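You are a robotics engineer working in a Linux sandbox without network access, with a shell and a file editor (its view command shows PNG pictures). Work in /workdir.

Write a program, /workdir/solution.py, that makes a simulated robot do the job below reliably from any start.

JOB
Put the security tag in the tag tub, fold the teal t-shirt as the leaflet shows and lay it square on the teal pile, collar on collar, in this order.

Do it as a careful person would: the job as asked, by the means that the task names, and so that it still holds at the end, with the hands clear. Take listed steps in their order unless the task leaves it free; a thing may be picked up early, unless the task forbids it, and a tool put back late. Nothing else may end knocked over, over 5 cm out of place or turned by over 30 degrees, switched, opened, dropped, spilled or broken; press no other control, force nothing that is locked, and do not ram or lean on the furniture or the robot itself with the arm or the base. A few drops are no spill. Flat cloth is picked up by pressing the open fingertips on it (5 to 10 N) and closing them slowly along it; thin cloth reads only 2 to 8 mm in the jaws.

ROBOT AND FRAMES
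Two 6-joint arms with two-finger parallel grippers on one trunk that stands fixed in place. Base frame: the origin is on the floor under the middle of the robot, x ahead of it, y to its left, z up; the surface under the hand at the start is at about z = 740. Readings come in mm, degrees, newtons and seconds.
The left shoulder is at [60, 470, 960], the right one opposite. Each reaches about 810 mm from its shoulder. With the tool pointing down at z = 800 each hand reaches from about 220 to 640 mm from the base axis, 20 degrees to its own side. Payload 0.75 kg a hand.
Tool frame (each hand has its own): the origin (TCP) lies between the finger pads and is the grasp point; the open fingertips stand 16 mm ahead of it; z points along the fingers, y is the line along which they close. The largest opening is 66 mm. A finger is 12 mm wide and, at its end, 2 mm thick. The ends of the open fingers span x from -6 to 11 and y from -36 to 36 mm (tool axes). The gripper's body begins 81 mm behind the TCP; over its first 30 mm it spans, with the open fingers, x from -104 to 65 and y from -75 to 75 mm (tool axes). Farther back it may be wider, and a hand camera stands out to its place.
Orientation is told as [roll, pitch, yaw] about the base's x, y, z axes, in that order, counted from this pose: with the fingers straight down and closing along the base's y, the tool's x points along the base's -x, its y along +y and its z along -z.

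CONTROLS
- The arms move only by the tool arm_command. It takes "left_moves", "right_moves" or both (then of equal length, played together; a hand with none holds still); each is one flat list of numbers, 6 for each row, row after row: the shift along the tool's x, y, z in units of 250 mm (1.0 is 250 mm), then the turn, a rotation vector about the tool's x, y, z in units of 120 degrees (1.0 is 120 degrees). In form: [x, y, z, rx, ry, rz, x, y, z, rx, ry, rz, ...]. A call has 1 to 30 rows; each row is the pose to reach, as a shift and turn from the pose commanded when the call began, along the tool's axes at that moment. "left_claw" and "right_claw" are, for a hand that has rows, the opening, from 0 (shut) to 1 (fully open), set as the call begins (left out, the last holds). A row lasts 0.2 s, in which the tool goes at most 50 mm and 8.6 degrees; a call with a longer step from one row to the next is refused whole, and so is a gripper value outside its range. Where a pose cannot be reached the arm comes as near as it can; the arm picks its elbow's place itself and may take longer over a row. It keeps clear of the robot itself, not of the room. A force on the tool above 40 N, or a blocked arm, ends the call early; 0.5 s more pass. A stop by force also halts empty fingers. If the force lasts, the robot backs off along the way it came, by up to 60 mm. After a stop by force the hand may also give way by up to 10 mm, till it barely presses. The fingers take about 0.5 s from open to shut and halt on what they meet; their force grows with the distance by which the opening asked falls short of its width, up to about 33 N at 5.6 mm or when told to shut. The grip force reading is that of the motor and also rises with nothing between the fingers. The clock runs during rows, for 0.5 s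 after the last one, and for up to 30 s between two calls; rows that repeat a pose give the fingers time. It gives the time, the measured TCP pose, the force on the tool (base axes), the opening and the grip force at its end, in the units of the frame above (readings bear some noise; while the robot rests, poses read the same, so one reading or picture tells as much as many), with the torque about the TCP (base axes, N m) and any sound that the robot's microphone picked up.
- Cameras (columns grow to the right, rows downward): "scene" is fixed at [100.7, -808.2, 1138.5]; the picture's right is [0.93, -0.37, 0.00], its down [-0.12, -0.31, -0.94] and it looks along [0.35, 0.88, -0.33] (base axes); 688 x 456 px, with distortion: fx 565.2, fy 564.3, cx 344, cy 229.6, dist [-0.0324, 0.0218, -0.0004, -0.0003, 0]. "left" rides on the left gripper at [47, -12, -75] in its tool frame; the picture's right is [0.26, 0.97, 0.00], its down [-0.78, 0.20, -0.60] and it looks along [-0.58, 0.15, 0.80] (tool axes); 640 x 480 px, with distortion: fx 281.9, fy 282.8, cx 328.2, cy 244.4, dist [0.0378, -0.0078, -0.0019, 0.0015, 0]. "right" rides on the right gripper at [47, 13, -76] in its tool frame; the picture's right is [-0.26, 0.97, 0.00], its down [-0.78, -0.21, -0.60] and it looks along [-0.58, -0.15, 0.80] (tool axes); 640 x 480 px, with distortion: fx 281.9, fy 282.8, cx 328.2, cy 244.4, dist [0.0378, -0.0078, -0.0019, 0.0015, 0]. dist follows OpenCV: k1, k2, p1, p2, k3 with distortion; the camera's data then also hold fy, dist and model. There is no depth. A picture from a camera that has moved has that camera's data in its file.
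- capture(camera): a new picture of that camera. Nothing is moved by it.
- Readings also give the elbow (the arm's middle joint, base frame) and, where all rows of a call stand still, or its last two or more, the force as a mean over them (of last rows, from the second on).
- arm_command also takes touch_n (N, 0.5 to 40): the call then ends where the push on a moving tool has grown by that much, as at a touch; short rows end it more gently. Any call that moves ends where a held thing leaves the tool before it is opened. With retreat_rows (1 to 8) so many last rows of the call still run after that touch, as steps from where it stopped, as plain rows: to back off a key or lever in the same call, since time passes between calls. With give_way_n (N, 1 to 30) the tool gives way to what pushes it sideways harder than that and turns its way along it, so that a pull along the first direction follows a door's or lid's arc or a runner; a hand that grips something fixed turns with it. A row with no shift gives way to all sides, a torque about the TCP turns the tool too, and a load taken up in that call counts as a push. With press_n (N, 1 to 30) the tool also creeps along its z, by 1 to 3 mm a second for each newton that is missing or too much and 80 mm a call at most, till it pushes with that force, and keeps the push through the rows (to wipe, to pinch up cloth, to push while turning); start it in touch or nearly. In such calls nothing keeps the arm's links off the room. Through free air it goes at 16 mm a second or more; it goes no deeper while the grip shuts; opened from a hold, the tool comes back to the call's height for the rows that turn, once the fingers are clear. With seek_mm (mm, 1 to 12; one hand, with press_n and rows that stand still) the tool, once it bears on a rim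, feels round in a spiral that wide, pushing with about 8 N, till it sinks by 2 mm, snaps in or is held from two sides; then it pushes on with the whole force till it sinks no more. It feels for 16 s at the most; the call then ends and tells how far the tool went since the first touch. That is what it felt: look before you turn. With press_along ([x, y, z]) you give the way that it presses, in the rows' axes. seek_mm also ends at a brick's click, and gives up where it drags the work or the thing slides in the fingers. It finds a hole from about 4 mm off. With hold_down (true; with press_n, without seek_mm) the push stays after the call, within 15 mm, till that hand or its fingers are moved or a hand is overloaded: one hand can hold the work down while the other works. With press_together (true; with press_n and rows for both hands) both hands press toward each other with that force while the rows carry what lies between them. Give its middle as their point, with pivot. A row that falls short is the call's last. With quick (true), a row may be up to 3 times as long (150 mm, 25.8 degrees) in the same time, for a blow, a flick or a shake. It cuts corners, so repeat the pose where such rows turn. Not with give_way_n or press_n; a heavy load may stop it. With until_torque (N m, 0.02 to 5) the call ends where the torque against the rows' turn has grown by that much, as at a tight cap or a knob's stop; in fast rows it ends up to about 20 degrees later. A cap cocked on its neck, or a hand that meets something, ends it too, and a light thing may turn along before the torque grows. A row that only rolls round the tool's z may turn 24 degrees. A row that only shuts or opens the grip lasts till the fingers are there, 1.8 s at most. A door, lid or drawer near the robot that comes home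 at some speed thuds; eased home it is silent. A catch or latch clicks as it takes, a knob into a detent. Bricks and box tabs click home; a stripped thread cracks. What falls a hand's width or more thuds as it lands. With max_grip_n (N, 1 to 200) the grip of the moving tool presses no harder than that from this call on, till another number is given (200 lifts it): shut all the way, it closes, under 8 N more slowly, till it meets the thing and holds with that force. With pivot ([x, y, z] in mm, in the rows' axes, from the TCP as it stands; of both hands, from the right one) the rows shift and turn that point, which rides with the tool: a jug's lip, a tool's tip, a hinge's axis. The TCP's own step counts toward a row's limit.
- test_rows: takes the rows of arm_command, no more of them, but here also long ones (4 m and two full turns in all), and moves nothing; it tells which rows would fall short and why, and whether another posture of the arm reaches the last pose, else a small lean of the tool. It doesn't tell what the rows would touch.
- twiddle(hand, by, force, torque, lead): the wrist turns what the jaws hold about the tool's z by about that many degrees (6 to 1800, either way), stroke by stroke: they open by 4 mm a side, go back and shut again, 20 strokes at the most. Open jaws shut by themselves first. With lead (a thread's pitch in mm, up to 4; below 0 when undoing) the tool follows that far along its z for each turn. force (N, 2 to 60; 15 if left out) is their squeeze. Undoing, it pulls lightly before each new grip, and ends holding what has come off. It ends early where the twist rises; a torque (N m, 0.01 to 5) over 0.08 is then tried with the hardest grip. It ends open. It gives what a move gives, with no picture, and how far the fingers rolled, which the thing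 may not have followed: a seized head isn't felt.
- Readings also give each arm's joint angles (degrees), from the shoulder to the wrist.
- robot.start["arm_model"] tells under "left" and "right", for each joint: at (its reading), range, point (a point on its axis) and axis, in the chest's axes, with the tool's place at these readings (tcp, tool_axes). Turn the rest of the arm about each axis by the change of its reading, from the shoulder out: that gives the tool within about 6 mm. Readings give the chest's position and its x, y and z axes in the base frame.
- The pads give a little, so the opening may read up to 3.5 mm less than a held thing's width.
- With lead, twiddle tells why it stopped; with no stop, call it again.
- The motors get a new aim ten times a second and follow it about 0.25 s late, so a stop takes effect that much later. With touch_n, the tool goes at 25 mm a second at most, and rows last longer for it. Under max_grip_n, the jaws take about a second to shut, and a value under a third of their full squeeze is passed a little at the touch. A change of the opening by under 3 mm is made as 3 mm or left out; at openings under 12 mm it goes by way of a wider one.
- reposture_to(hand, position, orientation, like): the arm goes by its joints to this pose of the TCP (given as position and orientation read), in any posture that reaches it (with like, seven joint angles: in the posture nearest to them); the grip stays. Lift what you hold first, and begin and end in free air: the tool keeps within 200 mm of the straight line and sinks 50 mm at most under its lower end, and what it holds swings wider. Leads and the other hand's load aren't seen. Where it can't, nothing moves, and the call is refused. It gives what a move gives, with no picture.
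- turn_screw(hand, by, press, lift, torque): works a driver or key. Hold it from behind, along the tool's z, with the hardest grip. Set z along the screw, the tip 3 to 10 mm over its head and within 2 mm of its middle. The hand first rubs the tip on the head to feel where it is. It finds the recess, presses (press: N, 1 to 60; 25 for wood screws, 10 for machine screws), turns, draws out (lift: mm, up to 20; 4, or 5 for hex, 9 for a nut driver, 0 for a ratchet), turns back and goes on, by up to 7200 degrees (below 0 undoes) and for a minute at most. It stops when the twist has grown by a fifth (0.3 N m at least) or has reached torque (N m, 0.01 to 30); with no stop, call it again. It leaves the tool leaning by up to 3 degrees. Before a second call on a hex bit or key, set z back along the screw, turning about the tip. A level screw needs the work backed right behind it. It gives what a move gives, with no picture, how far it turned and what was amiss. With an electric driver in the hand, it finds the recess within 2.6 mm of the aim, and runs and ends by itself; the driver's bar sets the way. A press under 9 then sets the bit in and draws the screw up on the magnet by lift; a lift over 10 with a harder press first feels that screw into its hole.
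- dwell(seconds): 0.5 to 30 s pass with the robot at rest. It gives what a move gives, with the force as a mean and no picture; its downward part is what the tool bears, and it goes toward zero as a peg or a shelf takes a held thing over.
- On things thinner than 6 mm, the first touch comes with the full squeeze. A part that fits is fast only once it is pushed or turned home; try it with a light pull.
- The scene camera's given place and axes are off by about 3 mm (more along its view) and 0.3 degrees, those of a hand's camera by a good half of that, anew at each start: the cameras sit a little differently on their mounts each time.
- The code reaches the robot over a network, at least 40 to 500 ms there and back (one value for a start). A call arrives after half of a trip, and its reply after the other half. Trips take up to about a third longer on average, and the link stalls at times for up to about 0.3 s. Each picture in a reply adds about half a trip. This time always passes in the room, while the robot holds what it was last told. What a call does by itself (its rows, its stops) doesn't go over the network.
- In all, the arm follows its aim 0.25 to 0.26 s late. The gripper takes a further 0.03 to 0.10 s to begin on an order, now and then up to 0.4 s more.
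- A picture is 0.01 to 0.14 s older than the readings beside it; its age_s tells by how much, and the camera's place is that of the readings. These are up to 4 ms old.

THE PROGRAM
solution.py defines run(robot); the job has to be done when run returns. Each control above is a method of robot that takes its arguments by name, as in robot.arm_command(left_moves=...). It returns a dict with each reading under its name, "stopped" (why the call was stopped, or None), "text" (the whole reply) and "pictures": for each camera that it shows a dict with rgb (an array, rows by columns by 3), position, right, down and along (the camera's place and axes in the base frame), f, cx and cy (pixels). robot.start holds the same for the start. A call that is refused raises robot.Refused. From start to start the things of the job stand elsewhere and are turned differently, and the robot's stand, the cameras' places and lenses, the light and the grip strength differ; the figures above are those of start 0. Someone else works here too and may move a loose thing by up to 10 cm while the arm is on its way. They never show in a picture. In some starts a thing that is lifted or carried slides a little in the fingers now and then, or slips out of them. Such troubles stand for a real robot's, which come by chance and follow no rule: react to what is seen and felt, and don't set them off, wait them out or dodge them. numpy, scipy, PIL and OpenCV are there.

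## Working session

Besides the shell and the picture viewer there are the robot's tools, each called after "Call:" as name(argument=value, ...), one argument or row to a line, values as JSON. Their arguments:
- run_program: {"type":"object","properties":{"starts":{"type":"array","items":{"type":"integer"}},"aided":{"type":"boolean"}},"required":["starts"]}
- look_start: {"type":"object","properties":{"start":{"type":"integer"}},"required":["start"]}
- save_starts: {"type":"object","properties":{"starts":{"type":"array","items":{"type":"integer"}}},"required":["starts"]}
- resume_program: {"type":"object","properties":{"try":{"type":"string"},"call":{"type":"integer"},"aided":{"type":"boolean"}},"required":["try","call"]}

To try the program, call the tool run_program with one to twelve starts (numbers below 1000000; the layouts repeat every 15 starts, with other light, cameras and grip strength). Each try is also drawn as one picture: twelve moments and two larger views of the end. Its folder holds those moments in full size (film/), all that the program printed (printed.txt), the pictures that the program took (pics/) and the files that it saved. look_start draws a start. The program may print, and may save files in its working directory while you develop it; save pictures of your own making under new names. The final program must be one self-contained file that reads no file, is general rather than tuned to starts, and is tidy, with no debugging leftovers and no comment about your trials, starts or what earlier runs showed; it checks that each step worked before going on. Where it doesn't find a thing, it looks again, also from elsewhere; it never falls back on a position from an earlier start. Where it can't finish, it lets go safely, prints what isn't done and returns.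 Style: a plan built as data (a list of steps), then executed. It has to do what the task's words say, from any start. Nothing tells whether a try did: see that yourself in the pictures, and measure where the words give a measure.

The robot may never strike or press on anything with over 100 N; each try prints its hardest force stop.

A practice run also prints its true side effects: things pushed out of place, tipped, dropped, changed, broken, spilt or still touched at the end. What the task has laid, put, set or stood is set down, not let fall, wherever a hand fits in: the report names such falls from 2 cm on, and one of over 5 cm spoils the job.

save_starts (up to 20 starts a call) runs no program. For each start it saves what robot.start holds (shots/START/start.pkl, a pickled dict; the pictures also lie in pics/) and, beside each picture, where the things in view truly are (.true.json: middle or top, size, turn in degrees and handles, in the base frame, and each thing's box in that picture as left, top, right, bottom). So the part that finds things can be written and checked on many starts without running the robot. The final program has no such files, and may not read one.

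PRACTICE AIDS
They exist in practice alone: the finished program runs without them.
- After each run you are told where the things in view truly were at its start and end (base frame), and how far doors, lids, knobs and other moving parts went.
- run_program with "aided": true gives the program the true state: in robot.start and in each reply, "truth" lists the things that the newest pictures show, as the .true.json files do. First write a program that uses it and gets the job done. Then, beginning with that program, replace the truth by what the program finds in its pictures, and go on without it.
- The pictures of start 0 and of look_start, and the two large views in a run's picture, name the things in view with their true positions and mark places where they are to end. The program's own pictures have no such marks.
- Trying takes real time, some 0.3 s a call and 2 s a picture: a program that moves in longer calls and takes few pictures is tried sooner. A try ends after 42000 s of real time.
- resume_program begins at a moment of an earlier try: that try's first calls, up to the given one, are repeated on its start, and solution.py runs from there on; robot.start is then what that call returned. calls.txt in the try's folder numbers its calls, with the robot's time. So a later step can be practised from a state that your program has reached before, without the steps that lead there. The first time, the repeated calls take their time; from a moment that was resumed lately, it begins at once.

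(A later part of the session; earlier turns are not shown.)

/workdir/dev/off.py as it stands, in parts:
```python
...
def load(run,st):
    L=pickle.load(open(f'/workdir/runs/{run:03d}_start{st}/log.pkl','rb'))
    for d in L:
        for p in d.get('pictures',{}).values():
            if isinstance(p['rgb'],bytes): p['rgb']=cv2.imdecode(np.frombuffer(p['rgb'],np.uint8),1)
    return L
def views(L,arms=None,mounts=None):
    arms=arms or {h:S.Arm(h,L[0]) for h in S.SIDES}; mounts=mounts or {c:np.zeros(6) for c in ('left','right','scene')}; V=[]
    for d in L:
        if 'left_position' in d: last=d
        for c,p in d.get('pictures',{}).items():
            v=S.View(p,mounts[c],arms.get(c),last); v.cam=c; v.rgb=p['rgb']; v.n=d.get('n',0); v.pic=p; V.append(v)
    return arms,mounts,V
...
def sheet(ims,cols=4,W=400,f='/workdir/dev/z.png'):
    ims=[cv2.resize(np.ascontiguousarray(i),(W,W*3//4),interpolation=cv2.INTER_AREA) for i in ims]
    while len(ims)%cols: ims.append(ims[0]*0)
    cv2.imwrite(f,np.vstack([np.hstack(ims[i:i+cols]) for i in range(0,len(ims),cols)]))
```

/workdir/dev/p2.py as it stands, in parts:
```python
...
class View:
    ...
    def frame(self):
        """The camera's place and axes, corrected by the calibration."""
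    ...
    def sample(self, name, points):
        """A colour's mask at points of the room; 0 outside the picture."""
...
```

View /workdir/runs/006_start2/film.png

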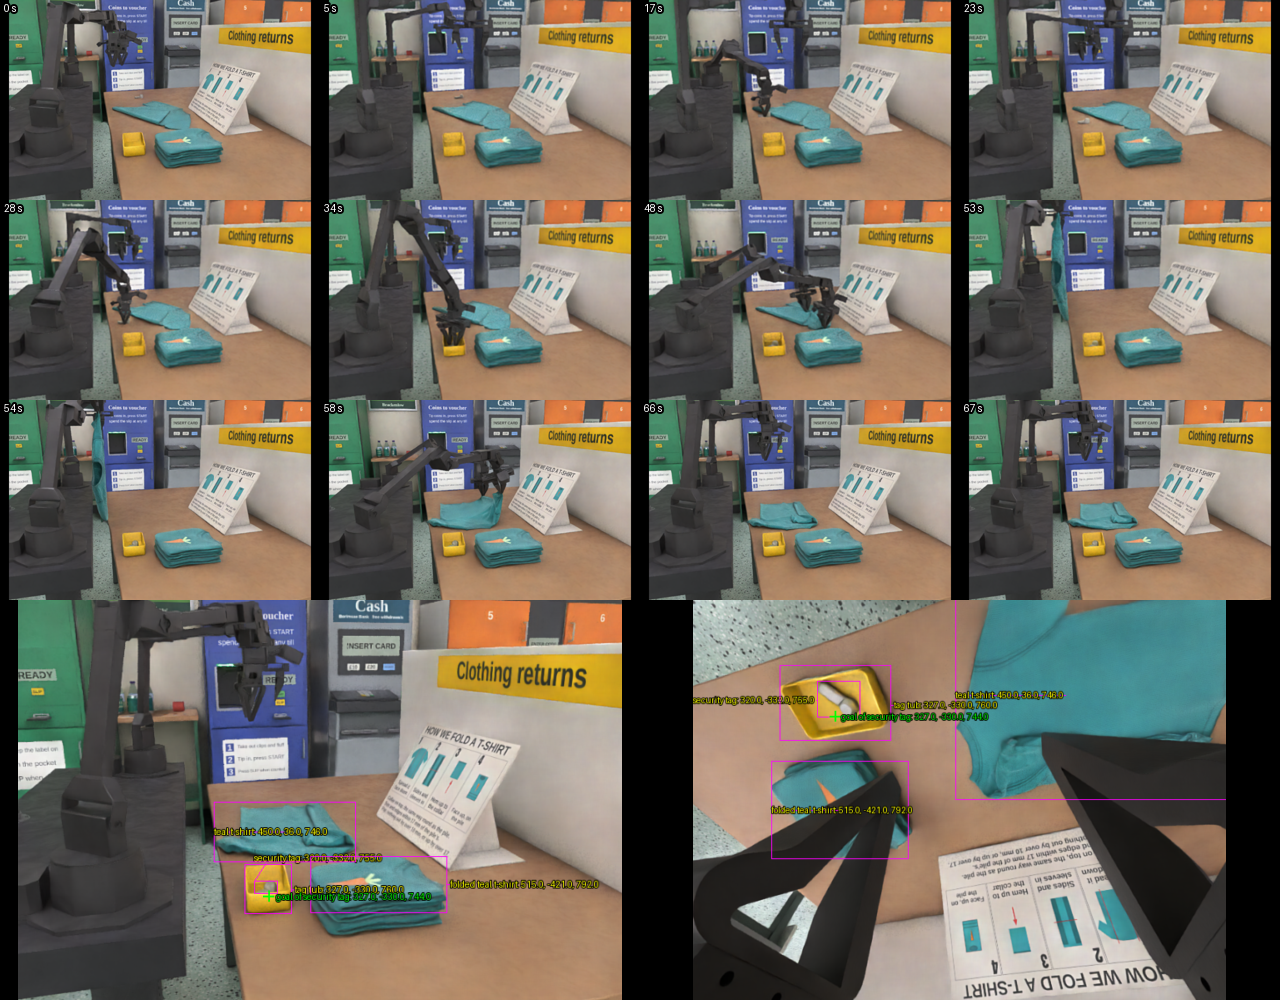

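```bash
cd /workdir/dev; cat >> off.py <<'E'
def calibrated(run,st):
    L=load(run,st); arms,mounts,V=views(L)
    for d in L[::-1]:
        for h in S.SIDES:
            if h+'_dbg' in d and not arms[h].offsets.any(): arms[h].offsets[:]=d[h+'_dbg']['offsets']
    return L,arms,V
def ortho(v,z=745,x0=150,x1=700,y0=-280,y1=380,s=.75):
    X,Y=np.meshgrid(np.arange(x1,x0,-1/s),np.arange(y1,y0,-1/s),indexing='ij')
    v.masks['rgb']=v.rgb[:,:,::-1].copy(); return v.sample('rgb',np.dstack([X,Y,np.full_like(X,z)])).astype(np.uint8)
def mosaic(vs,z=745,**k):
    ims=np.array([ortho(v,z,**k) for v in vs]); out=ims[0].copy()
    for im in ims[1:]:
        dark=(out.max(2)<75)&(im.max(2)>out.max(2)); out[dark]=im[dark]
    return out
def grid(ims,cols,f='/workdir/dev/z.png'):
    ims=list(ims)
    while len(ims)%cols: ims.append(ims[0]*0)
    cv2.imwrite(f,np.vstack([np.hstack(ims[i:i+cols]) for i in range(0,len(ims),cols)]))
def label(im,t): im=np.ascontiguousarray(im); cv2.putText(im,str(t),(4,16),0,0.55,(0,0,255),2); return im
E
cat > r2.py <<'E'
from off import *
ims=[];raw=[]
for st in [0,2,3,6,10,12,13,8]:
    L,arms,V=calibrated(6,st); ims.append(label(mosaic([V[-3],V[-2]],s=.6),st))
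    raw+= [label(V[-3].rgb[::-1,::-1,::-1],st)]
grid(ims,4); sheet(raw,4,400,'y.png')
E
python r2.py
```

```text
(no output)
```

View /workdir/dev/z.png

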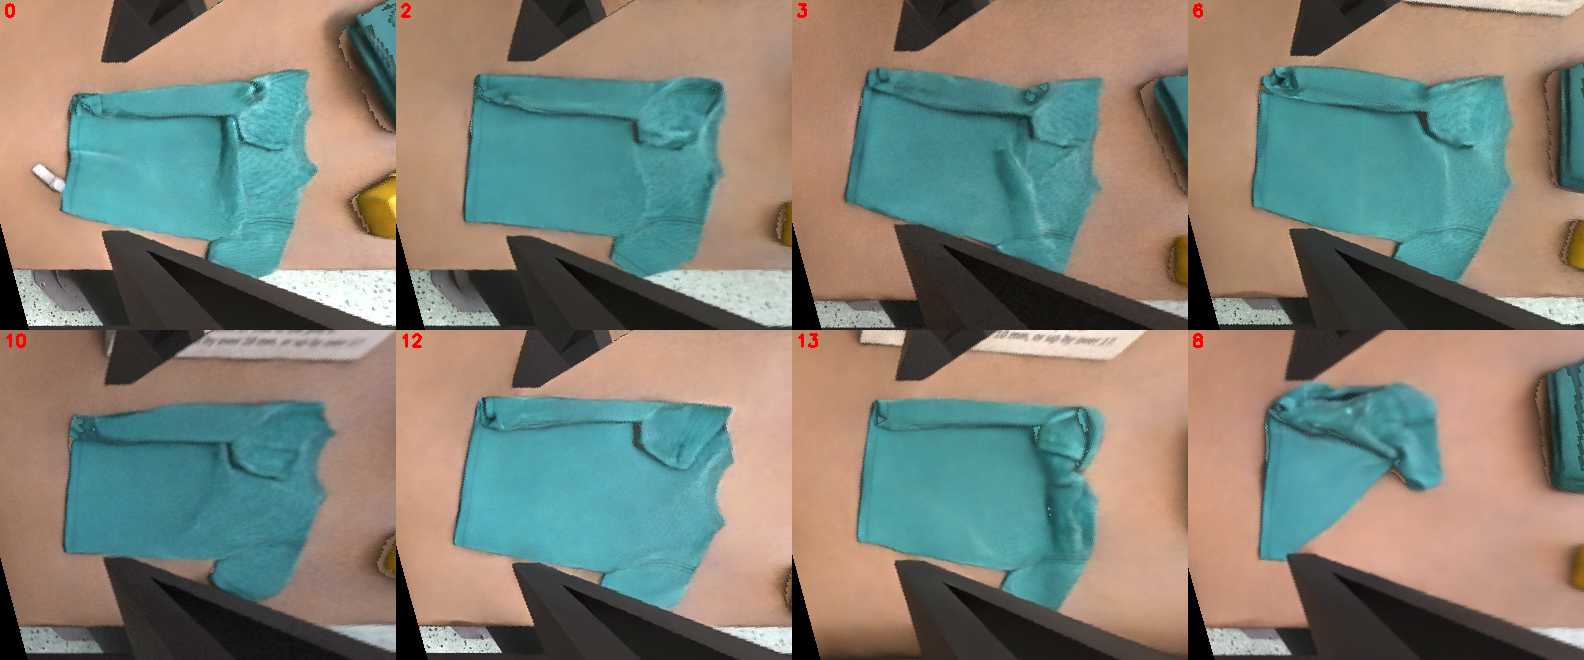

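```bash
cd /workdir/dev; cat > r2.py <<'E'
from off import *
raw=[]
for st in [6,10,12]:
    L,arms,V=calibrated(6,st)
    for i in (-8,-7,-6,-5,-4,-3):
        v=V[i]; raw.append(label(v.rgb[:,:,::-1] if v.cam=='scene' else v.rgb[::-1,::-1,::-1],f'{st} {v.cam} {v.n}'))
sheet([raw[i] for i in (0,1,2,3,4,5,8,9,10,14,15,16)],3,533)
E
python r2.py
```

```text
(no output)
```

View /workdir/dev/z.png

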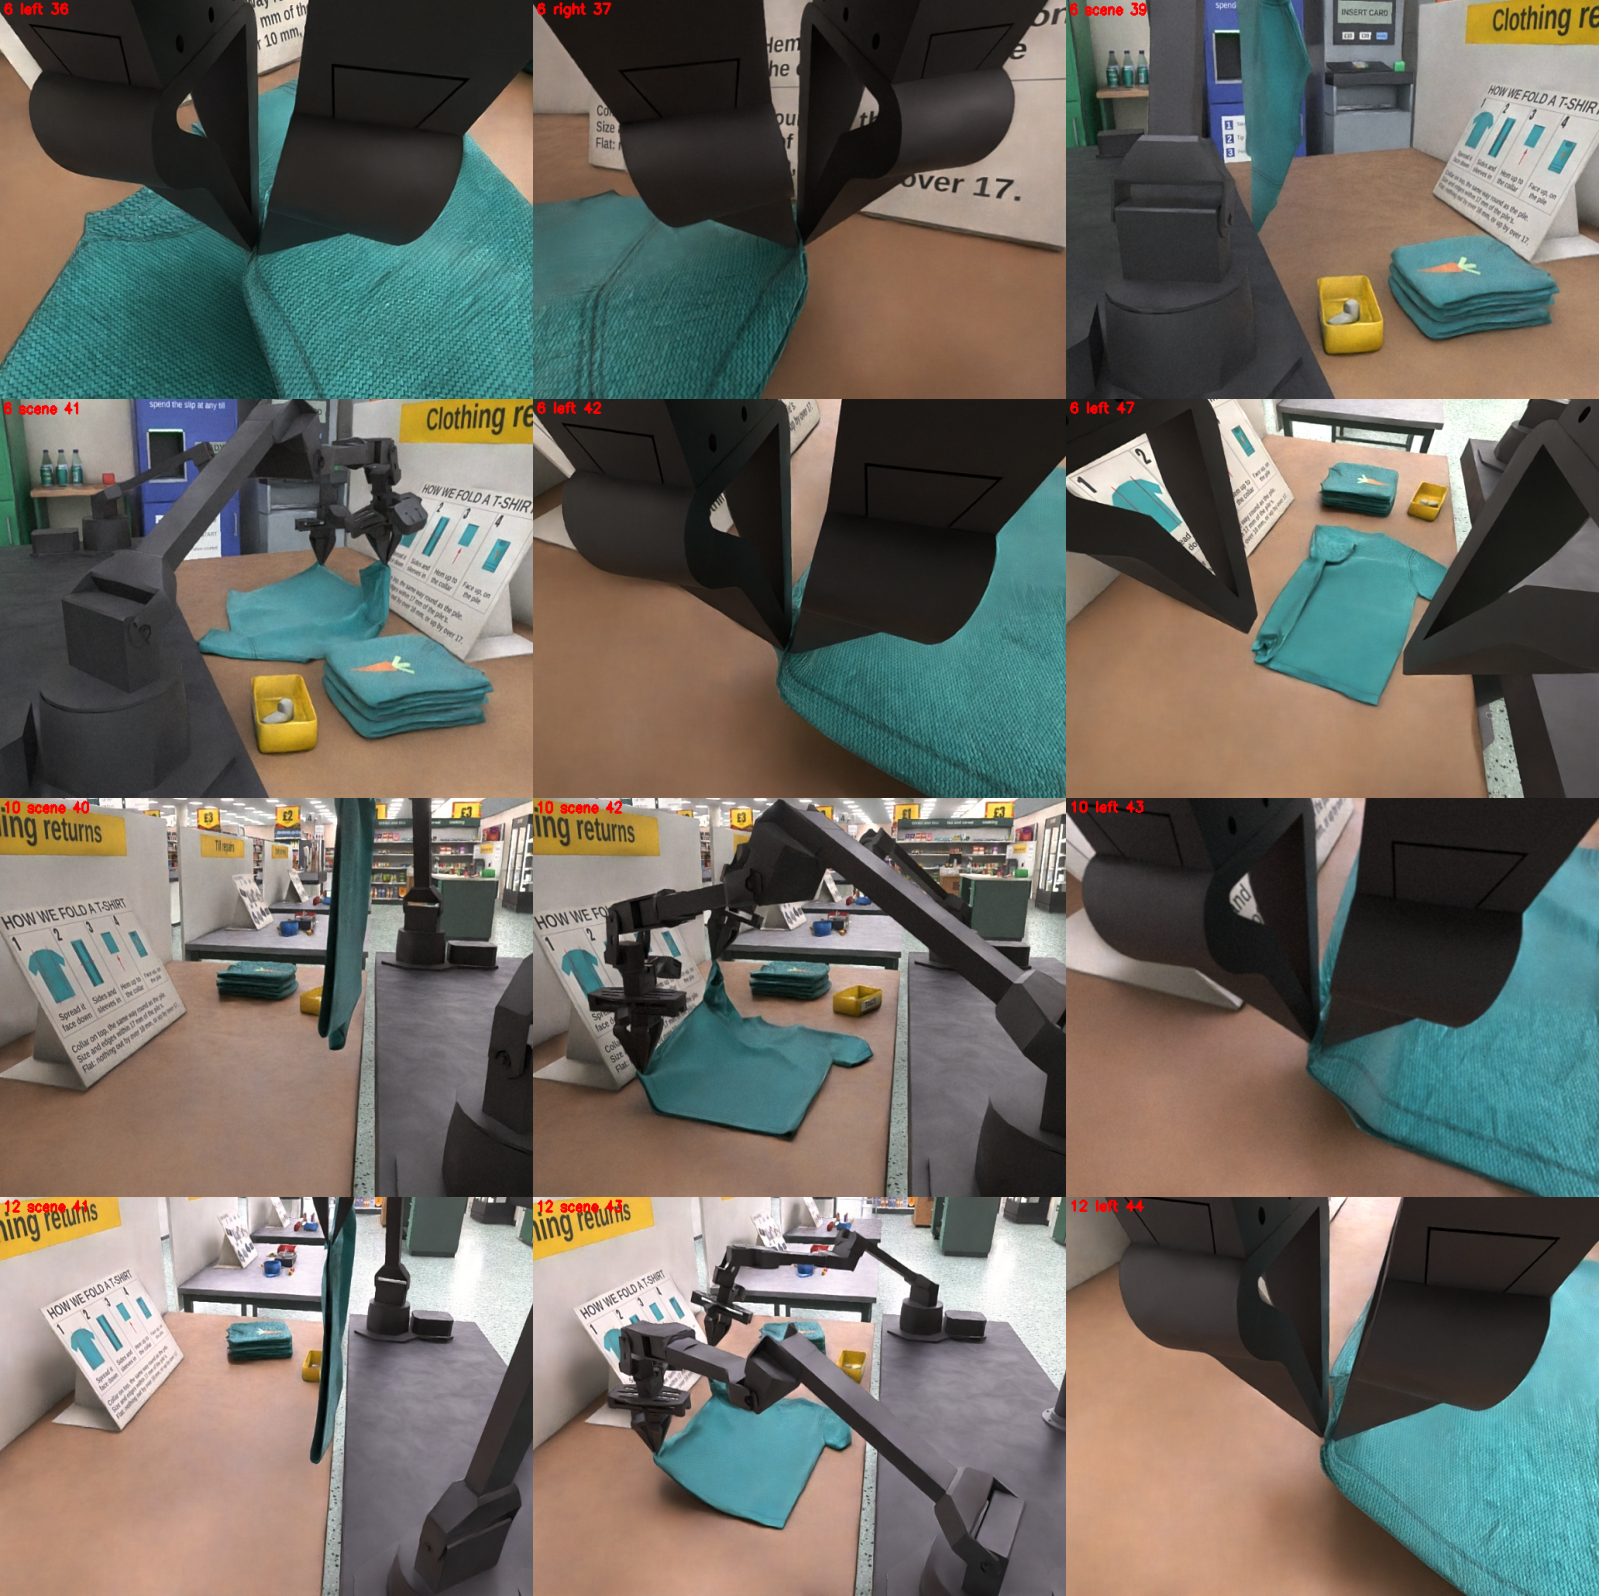

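```bash
cd /workdir; for s in 0 2 3 6 10 12 13; do echo $s; grep SHIRT runs/006_start$s/notes.txt | head -2 | sed 's/\.0//g'; done; grep -v -E "SHIRT|capture" runs/006_start0/notes.txt | grep -v TEST | sed -n 5,14p | cut -c1-150;  grep -v -E "SHIRT|capture" runs/006_start1/notes.txt | sed -n 5,14p | cut -c1-150; tail -4 runs/006_start14/notes.txt | cut -c1-150; python -c "
import pickle
print([l for l in pickle.load(open('runs/006_start14/log.pkl','rb'))[-1]['text'].split('\n') if 'reach' in l])"
```

```text
0
    SHIRT [[244, 273, 879], [244, 217, 1158], [226, -86, 1245], [264, -45, 764]] neck [200, -134, 1001] top 1262 open 0.14
    SHIRT [[366, 276, 742], [610, 227, 792], [588, -95, 875], [261, -34, 741]] neck [464, -133, 742] top 894 open 0.8
2
    SHIRT [[218, 270, 874], [246, 211, 1152], [230, -85, 1233], [239, -49, 765]] neck [193, -143, 1004] top 1257 open 0.14
    SHIRT [[340, 272, 742], [598, 226, 779], [598, -87, 870], [277, -41, 741]] neck [465, -155, 742] top 894 open 0.81
3
    SHIRT [[263, 260, 871], [249, 220, 1163], [238, -97, 1244], [234, -24, 756]] neck [251, -145, 989] top 1258 open 0.14
    SHIRT [[386, 270, 742], [616, 224, 791], [596, -101, 879], [258, -21, 741]] neck [445, -123, 742] top 890 open 0.8
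6
    SHIRT [[278, 239, 879], [240, 227, 1162], [224, -95, 1257], [210, -25, 774]] neck [270, -130, 1004] top 1270 open 0.14
    SHIRT [[383, 261, 742], [617, 223, 793], [595, -94, 876], [211, -41, 741]] neck [444, -153, 742] top 886 open 0.85
10
    SHIRT [[248, 283, 884], [246, 213, 1164], [229, -81, 1241], [265, -24, 767]] neck [240, -142, 997] top 1259 open 0.13
    SHIRT [[335, 273, 742], [597, 224, 785], [598, -85, 882], [267, -48, 741]] neck [470, -153, 742] top 898 open 0.81
12
    SHIRT [[224, 276, 876], [237, 220, 1162], [216, -85, 1247], [234, -40, 760]] neck [215, -151, 997] top 1265 open 0.13
    SHIRT [[347, 286, 742], [612, 215, 799], [592, -85, 875], [264, -34, 741]] neck [428, -155, 742] top 890 open 0.87
13
    SHIRT [[257, 262, 872], [241, 226, 1176], [228, -94, 1254], [220, -22, 769]] neck [289, -116, 1001] top 1268 open 0.13
    SHIRT [[373, 264, 742], [619, 221, 823], [608, -100, 885], [231, -24, 741]] neck [461, -109, 742] top 897 open 0.77
  4 t=5.9 w=8 r n=11 at=[ 399.6 -330.9 1098.5   79.8   -0.4    0.8] miss=[0.3 1.1 1.5] F=[-9.  -3.1 -7.4] g=66.0 gf=0.1 
tag [410.7 318.7 228.7] spot [348. -32.]
  7 t=28.4 w=42 l n=16 at=[410.1 319.6 830.   48.5  -0.1   0. ] miss=[ 0.6 -0.9  0. ] F=[ 1.6 -0.2  4. ] g=66.0 gf=0.1 
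tag [410.5 319.6 232.1] 48
  9 t=30.1 w=46 l n=2 at=[408.4 316.5 778.9  52.1  -0.2  -0. ] miss=[0.2 0.7 0.1] F=[1.2 0.6 3.7] g=46.0 gf=0.0 
 10 t=31.3 w=47 l n=2 at=[408.6 316.9 744.6  52.3  -0.1   0. ] miss=[ 0.   0.3 -0.6] F=[2.3 1.  3.1] g=46.0 gf=0.1 
 11 t=32.5 w=48 l n=1 at=[408.9 316.9 744.1  52.3   0.1   0. ] miss=[-0.3  0.4 -0.1] F=[ 0.4 -0.5  3.8] g=22.0 gf=33.0 
 12 t=34.6 w=53 l n=10 at=[389.6 205.2 776.5  35.4   0.1   0.1] miss=[ -40.9 -236.6   -0.8] F=[-1.1  1.1 -0.3] g=0.0 gf=24.9 stopped in row 4 (left ha
TROUBLE a move ended early: stopped in row 4 (left hand): the held thing left the tool; the commanded pose is now the measured one
 13 t=36.0 w=55 l n=3 at=[387.5 206.3 874.1  35.4   0.1   0.1] miss=[ 2.1 -1.1  2.5] F=[ 1.   0.3 -6. ] g=66.0 gf=0.0 
  4 t=6.9 w=10 r n=11 at=[ 400.3 -329.8 1098.2   79.8   -0.6    0.6] miss=[-0.5  0.   1.8] F=[-10.2  -2.1  -6.7] g=65.9 gf=0.0 
tag [273.8 299.8  88. ] spot [292. -60.]
  7 t=12.1 w=23 l n=8 at=[274.6 301.  831.2 -91.6   0.3   0.1] miss=[-0.7 -1.2 -1.2] F=[ 2.9 -0.1  3.9] g=65.9 gf=0.1 
tag [275.4 300.3 264.8] 28
  9 t=14.2 w=27 l n=2 at=[277.1 296.9 780.1 -95.    0.3   0.2] miss=[-1.9  0.4 -1.1] F=[ 2.8 -0.1  3.6] g=46.1 gf=0.0 
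 10 t=15.7 w=28 l n=2 at=[273.9 297.7 743.1 -95.5  -0.2  -0. ] miss=[ 1.2 -0.3  0.9] F=[ 0.  -1.1  2.7] g=46.1 gf=0.2 
 11 t=17.1 w=30 l n=1 at=[274.1 296.7 743.2 -95.6  -0.1  -0.2] miss=[1.  0.6 0.8] F=[ 2.4 -0.7  5.7] g=19.1 gf=21.3 
 12 t=20.6 w=35 l n=13 at=[293.2 -55.4 772.2  -0.4  -0.    0.6] miss=[-1.1 -4.4  4.7] F=[-7.5 17.2  1.4] g=19.1 gf=21.8 
 13 t=22.0 w=36 l n=2 at=[292.9 -58.9 745.8   0.2   0.1   0.1] miss=[-0.8 -1.1 -0.8] F=[-2.   6.1  6.4] g=19.1 gf=20.6 
 14 t=23.9 w=38 l n=1 at=[292.5 -58.8 745.9   0.2   0.    0.1] miss=[-0.5 -1.2 -0.9] F=[ 0.2 -2.3  0.6] g=28.1 gf=0.1 
 38 capture {'camera': 'right'}
 39 t=67.7 w=367 l n=17 at=[431.6 208.6 934.4 -82.5  -0.4  -0.1] miss=[-202.2    8.7  229.6] F=[11.1 -9.6  0.8] g=5.1 gf=32.7 
 39 t=67.7 w=367 r n=17 at=[460.8 -64.2 972.9 -21.9   2.5   1.1] miss=[-231.9  -26.4  271.8] F=[ 4.3  5.7 -0.2] g=3.3 gf=5.8 
TROUBLE a move ended early: a pose is out of reach
['right hand out of reach, approached as far as the arm can: row 8 (row 8: the arm is stretched; short by 20.0 mm and 7.0 degrees)']
```

```bash
cd /workdir/dev; cat > r2.py <<'E'
from off import *
ims=[]
for st in [0,2,3,6,10,12]:
    L,arms,V=calibrated(6,st)
    for v in (V[-3],V[-2]): ims.append(label(ortho(v,745,x0=170,x1=640,y0=-220,y1=100,s=.83*1.0),f'{st} {v.cam}'))
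grid(ims,6)
raw=[]
for st in [0,2,3,10,12,13]:
    L,arms,V=calibrated(6,st); v=V[-1]; pos,ax=v.frame(); c=(np.array([400,0,745])-pos)@ax; u=(c[:2]/c[2]*v.matrix[0,0]+v.matrix[:2,2]); r=int(260*v.matrix[0,0]/c[2])
    raw.append(label(cv2.resize(cv2.getRectSubPix(v.rgb[:,:,::-1].copy(),(2*r,r),tuple(u)),(532,266),interpolation=cv2.INTER_CUBIC),st))
a=cv2.imread('z.png'); grid(raw,3); b=cv2.imread('z.png'); cv2.imwrite('z.png',np.vstack([a[:,:1596],b[:,:a.shape[1]]]))
E
python r2.py
```

```text
(no output)
```

View /workdir/dev/z.png

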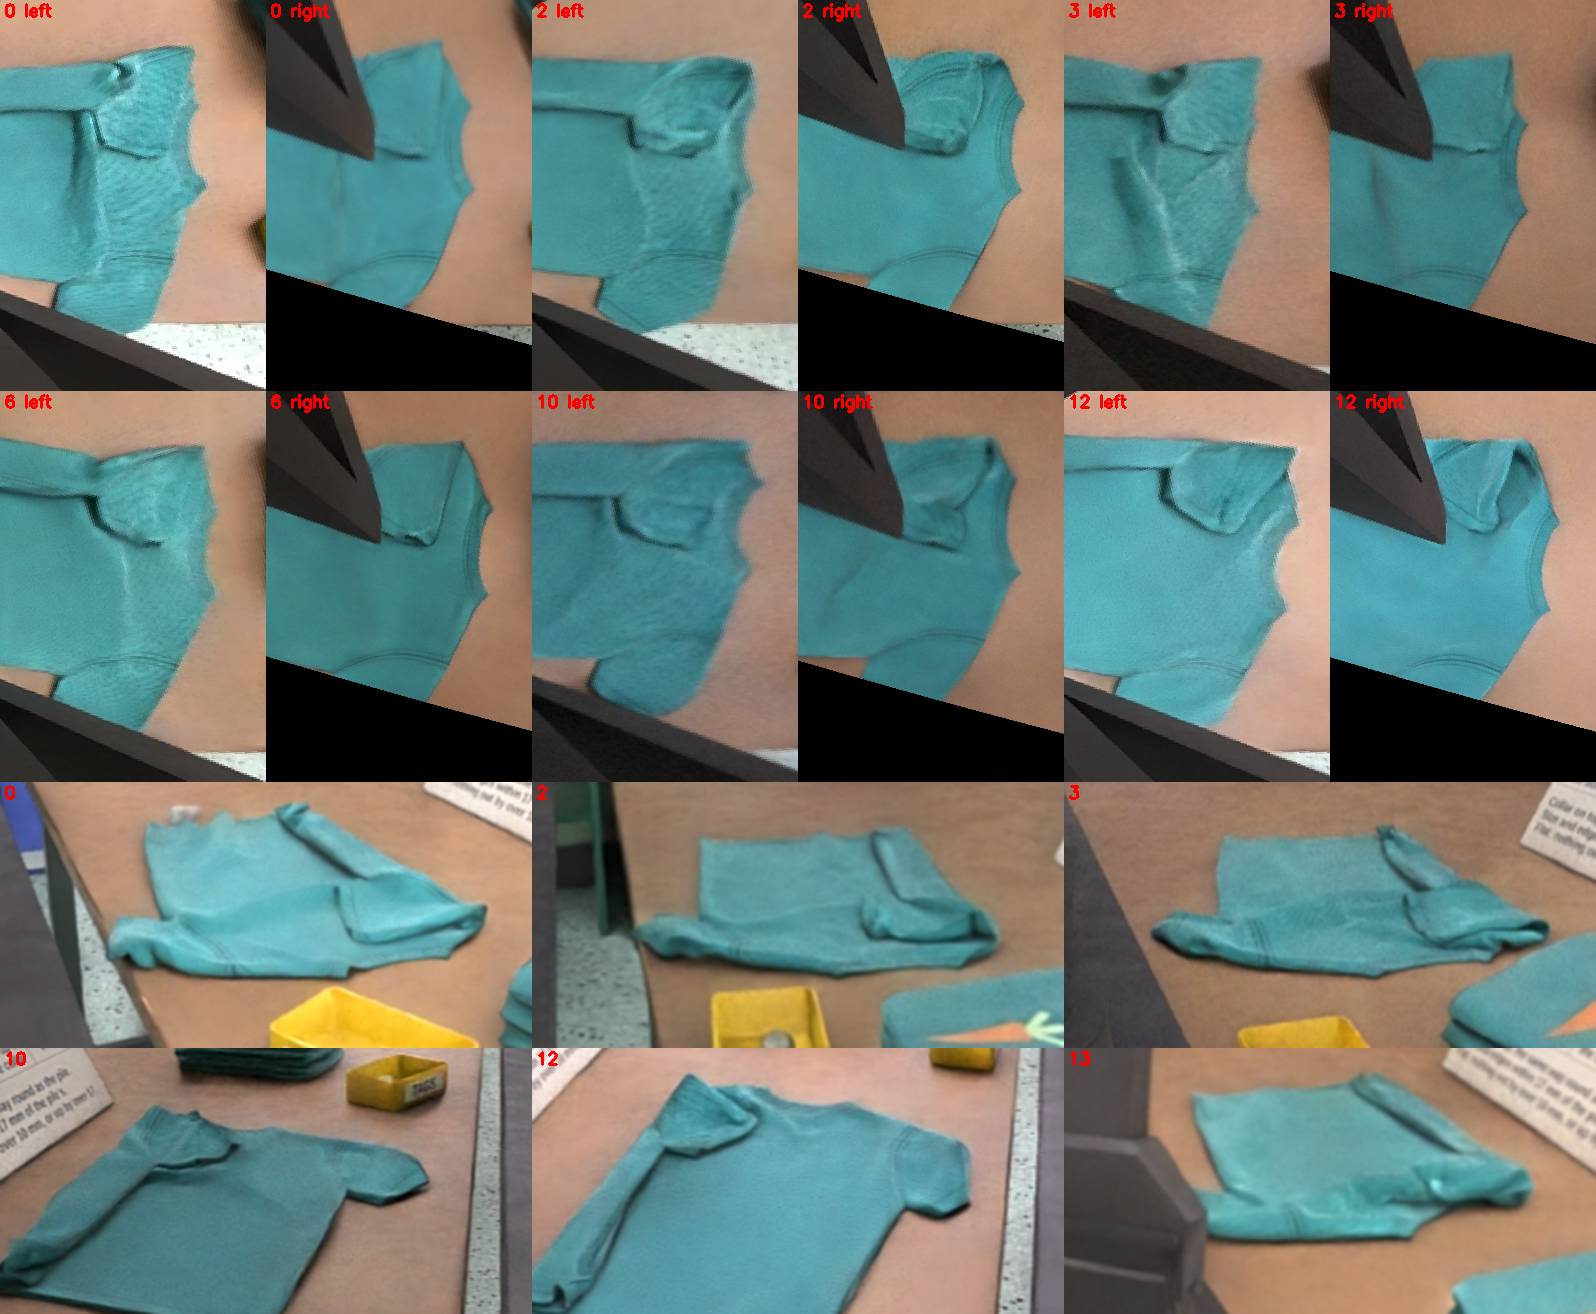

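```bash
cd /workdir; ls; ls dev; cat dev/p0.py dev/p1.py
```

```text
dev
pics
runs
shots
solution.py
start0
b.sh
ba0.pkl
ba0.py
ba1.py
c1.py
c2.py
c3.pkl
c3.py
c4.py
camerr.py
col.py
e1.py
e2.py
e3.py
e4.py
e5.py
fake.py
geo.py
kin.py
lag.py
lag2.py
lib0.py
m0.png
m1.png
m2.png
m3.png
m4.png
mont.py
o.py
o2.py
o3.py
off.py
p0.py
p1.py
p2.py
p3.py
p4.py
r1.py
r2.py
seg.py
sheet.py
spy.py
tpl.py
tr.py
y.png
z.png
z.py
"""Puts the security tag in its tub, folds the teal t-shirt and lays it on the teal pile."""
import cv2
import numpy as np
from scipy.linalg import block_diag

SIDES = ("left", "right")
TABLE = 740.0


class Trouble(Exception):
    """A step did not work."""


# ---------------------------------------------------------------- geometry

def rotation(vector):
    """Matrix of a rotation vector given in degrees."""
    return cv2.Rodrigues(np.radians(np.asarray(vector, float)))[0]


def rotation_vector(matrix):
    return np.degrees(cv2.Rodrigues(matrix)[0].ravel())


def about_y(angle):
    return rotation([0, angle, 0])


def about_z(angle):
    return rotation([0, 0, angle])


def heading(angle):
    return np.array([np.cos(np.radians(angle)), np.sin(np.radians(angle))])


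def bearing(vector):
    return np.degrees(np.arctan2(vector[1], vector[0]))


def wrap(angle, middle=0.0, period=360.0):
    """The equivalent of an angle that is nearest to middle."""
    return (angle - middle + period / 2) % period - period / 2 + middle


def placed(points, pose):
    """Points of a thing's own frame, with the thing at pose (x, y, turn)."""
    points = np.array(points, float)
    points[..., :2] = points[..., :2] @ about_z(pose[2])[:2, :2].T + pose[:2]
    return points


# ---------------------------------------------------------------- arms

DOWN = np.diag([-1.0, 1.0, -1.0])
UPPER_ARM, FOREARM, HAND, FINGERTIP, OPENING = 305.9, 300.0, 200.0, 16.0, 66.0
JOINT_FRICTION = np.array([0.2, 0.5, 0.5, 0.1, 0.15, 0.27])  # degrees that each joint trails by


def way(xy, z, yaw, lean=(0.0, 0.0)):
    """A waypoint: fingertips, yaw, and the degrees that the fingers lean toward x and y."""
    return np.array([xy[0], xy[1], z, yaw, lean[0], lean[1]], float)


def raised(point, by):
    return point + [0, 0, by, 0, 0, 0]


class Arm:
    """Kinematics of one arm, and what has been learnt about its errors."""

    def __init__(self, side, reading):
        self.side = side
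        self.shoulder = np.array([60.0, 470.0 if side == "left" else -470.0, 960.0])
        self.offsets = np.zeros(6)  # true joint angles less those read
        self.play = np.zeros(6)  # from -1 to 1: the way that each joint last moved
        self.trim = np.zeros(6)  # shift and turn added to every command
        self.command = self.read(reading)
        self.aim = self.waypoint(reading)
        self.angles = self.joints(*self.command)

    def read(self, reading):
        roll, pitch, yaw = reading[self.side + "_orientation"]
        axes = about_z(yaw) @ about_y(pitch) @ rotation([roll, 0, 0]) @ DOWN
        return np.array(reading[self.side + "_position"], float), axes

    def joints(self, position, axes):
        wrist = position - HAND * axes[:, 2] - self.shoulder
        span = np.linalg.norm(wrist)
        slope = np.arctan2(np.hypot(*wrist[:2]), wrist[2])
        corner = [np.arccos(min(1.0, (a * a + span * span - b * b) / (2 * a * span)))
                  for a, b in ((UPPER_ARM, FOREARM), (FOREARM, UPPER_ARM))]
        upper, fore = np.degrees([slope - corner[0], slope + corner[1]])
        m = (about_z(bearing(wrist)) @ about_y(fore)).T @ axes
        return np.array([bearing(wrist), upper, fore - upper, bearing(m[:2, 2]),
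                         np.degrees(np.arccos(np.clip(m[2, 2], -1, 1))), bearing([-m[2, 0], m[2, 1]])])

    def pose(self, q):
        upper = about_z(q[0]) @ about_y(q[1])
        fore = upper @ about_y(q[2])
        axes = fore @ about_z(q[3]) @ about_y(q[4]) @ about_z(q[5])
        return self.shoulder + UPPER_ARM * upper[:, 2] + FOREARM * fore[:, 2] + HAND * axes[:, 2], axes

    def waypoint(self, reading):
        """Where the fingertips truly are."""
        position, axes = self.pose(self.joints(*self.read(reading)) + self.offsets)
        fingers = axes[:, 2]
        lean = heading(bearing(fingers)) * np.degrees(np.arccos(np.clip(-fingers[2], -1, 1)))
        upright = rotation([-lean[1], lean[0], 0]) @ axes
        tip = position + FINGERTIP * fingers
        yaw = wrap(bearing(-upright[:2, 0]), bearing(tip - self.shoulder))
        return way(tip, tip[2], yaw, lean)

    def angles_at(self, point):
        """Joint readings that put the fingertips at a waypoint."""
        axes = rotation([point[5], -point[4], 0]) @ about_z(point[3]) @ DOWN
        return self.joints(point[:3] - FINGERTIP * axes[:, 2], axes) - self.offsets

    def offsets_prior(self):
        """Inverse covariance of the offsets: they turn the hand by degrees, yet shift it by little."""
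        q = self.angles_at(way((400, self.shoulder[1] / 2), TABLE + 40, 0))
        shifts = np.array([self.pose(q + change)[0] - self.pose(q)[0] for change in np.eye(6)])
        return np.diag(np.array([1.0, 0.7, 0.7, 2.5, 2.0, 2.5]) ** -2) + shifts @ shifts.T / 2.5 ** 2

    def reaches(self, point):
        q = self.angles_at(point)
        return q[1] < 78 and 14 < q[2] < 160 and abs(q[4]) < 122 and abs(q[5]) < 170

    def within_reach(self, point, direction=None):
        """The waypoint with the least lean added, outward if not told, that the arm needs."""
        if self.reaches(point):
            return point
        if direction is None:
            direction = bearing(point[:3] - self.shoulder)
        lean = np.r_[0, 0, 0, 0, heading(direction)]
        enough = next((t for t in range(6, 61, 6) if self.reaches(point + t * lean)), None)
        if enough is None:
            raise Trouble(f"the {self.side} hand cannot reach {point[:3].round()}")
        for step in (3.0, 1.5, 0.75, 0.4):
            if self.reaches(point + (enough - step) * lean):
                enough -= step
        return point + enough * lean

    def lead(self, point):
        """The pose to command next so that the arm, for all its friction, gets to a waypoint."""
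        q = self.angles_at(self.within_reach(point))
        self.play = np.clip(self.play + (q - self.angles) / 0.15, -1, 1)
        self.angles, self.aim = q, point
        position, axes = self.pose(q + JOINT_FRICTION * self.play)
        return position + self.trim[:3], rotation(self.trim[3:]) @ axes

    def rows(self, poses):
        """The poses as rows of one call."""
        (position, axes), self.command = self.command, poses[-1]
        return [float(value) for p, a in poses
                for value in np.r_[axes.T @ (p - position) / 250, rotation_vector(axes.T @ a) / 120]]

    def miss(self, reading):
        """Shift and turn from where the hand rests to where it should."""
        (position, axes), (wanted, wanted_axes) = self.read(reading), self.pose(self.angles)
        return np.r_[wanted - position, rotation_vector(wanted_axes @ axes.T)]

    def resume(self, reading):
        """Takes the place where a call left the hand as the one that was commanded."""
        self.angles = self.joints(*self.read(reading))
        self.command = self.lead(self.waypoint(reading))


class Hands:
    """Moves both arms through waypoints."""

    def __init__(self, robot):
        self.robot = robot
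        self.reading = dict(robot.start)
        self.arms = {side: Arm(side, robot.start) for side in SIDES}

    def aim(self, side):
        return self.arms[side].aim.copy()

    def width(self, side):
        return self.reading[side + "_grip_width"]

    def send(self, paths, opening=None, **options):
        for side, poses in paths.items():
            options[side + "_moves"] = self.arms[side].rows(poses)
            if opening is not None:
                options[side + "_claw"] = opening / OPENING
        reply = self.robot.arm_command(**options)
        self.reading.update(reply)
        cut_short = reply["stopped"] or ("out of reach" in reply["text"] and "a pose is out of reach")
        if cut_short or "press_n" in options:
            for side in paths:
                self.arms[side].resume(reply)
        if cut_short:
            raise Trouble(f"a move ended early: {cut_short}")

    def follow(self, routes, step=42.0, **options):
        """Plays routes of equally many waypoints together, in rows of at most step mm."""
        legs = np.array([[self.arms[side].aim, *points] for side, points in routes.items()])
        change = np.diff(legs, axis=1)
        cuts = np.maximum(np.linalg.norm(change[..., :3], axis=2) / 5, np.linalg.norm(change[..., 3:], axis=2)).max(axis=0)
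        fine = [legs[:, leg] + share * change[:, leg]
                for leg, count in enumerate(cuts) for share in np.linspace(0, 1, int(count) + 2)[1:]]
        poses = [[self.arms[side].lead(point) for side, point in zip(routes, points)] for points in fine]
        rows = [[self.arms[side].command for side in routes]]
        for now, after in zip(poses, poses[1:]):
            if any(np.linalg.norm(p - q) > step or np.linalg.norm(rotation_vector(a.T @ b)) > 8
                   for (p, a), (q, b) in zip(rows[-1], after)):
                rows.append(now)
        rows.append(poses[-1])
        for first in range(1, len(rows), 30):
            self.send(dict(zip(routes, zip(*rows[first:first + 30]))), **options)

    def go(self, targets, **options):
        self.follow({side: [point] for side, point in targets.items()}, **options)

    def stay(self, sides, rows=1, **options):
        self.send({side: [self.arms[side].command] * rows for side in sides}, **options)

    def settle(self, sides):
        """In free air: adds what the hands miss their aims by to the commands that follow."""
        for side in sides:
            self.arms[side].trim += self.arms[side].miss(self.reading)
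```

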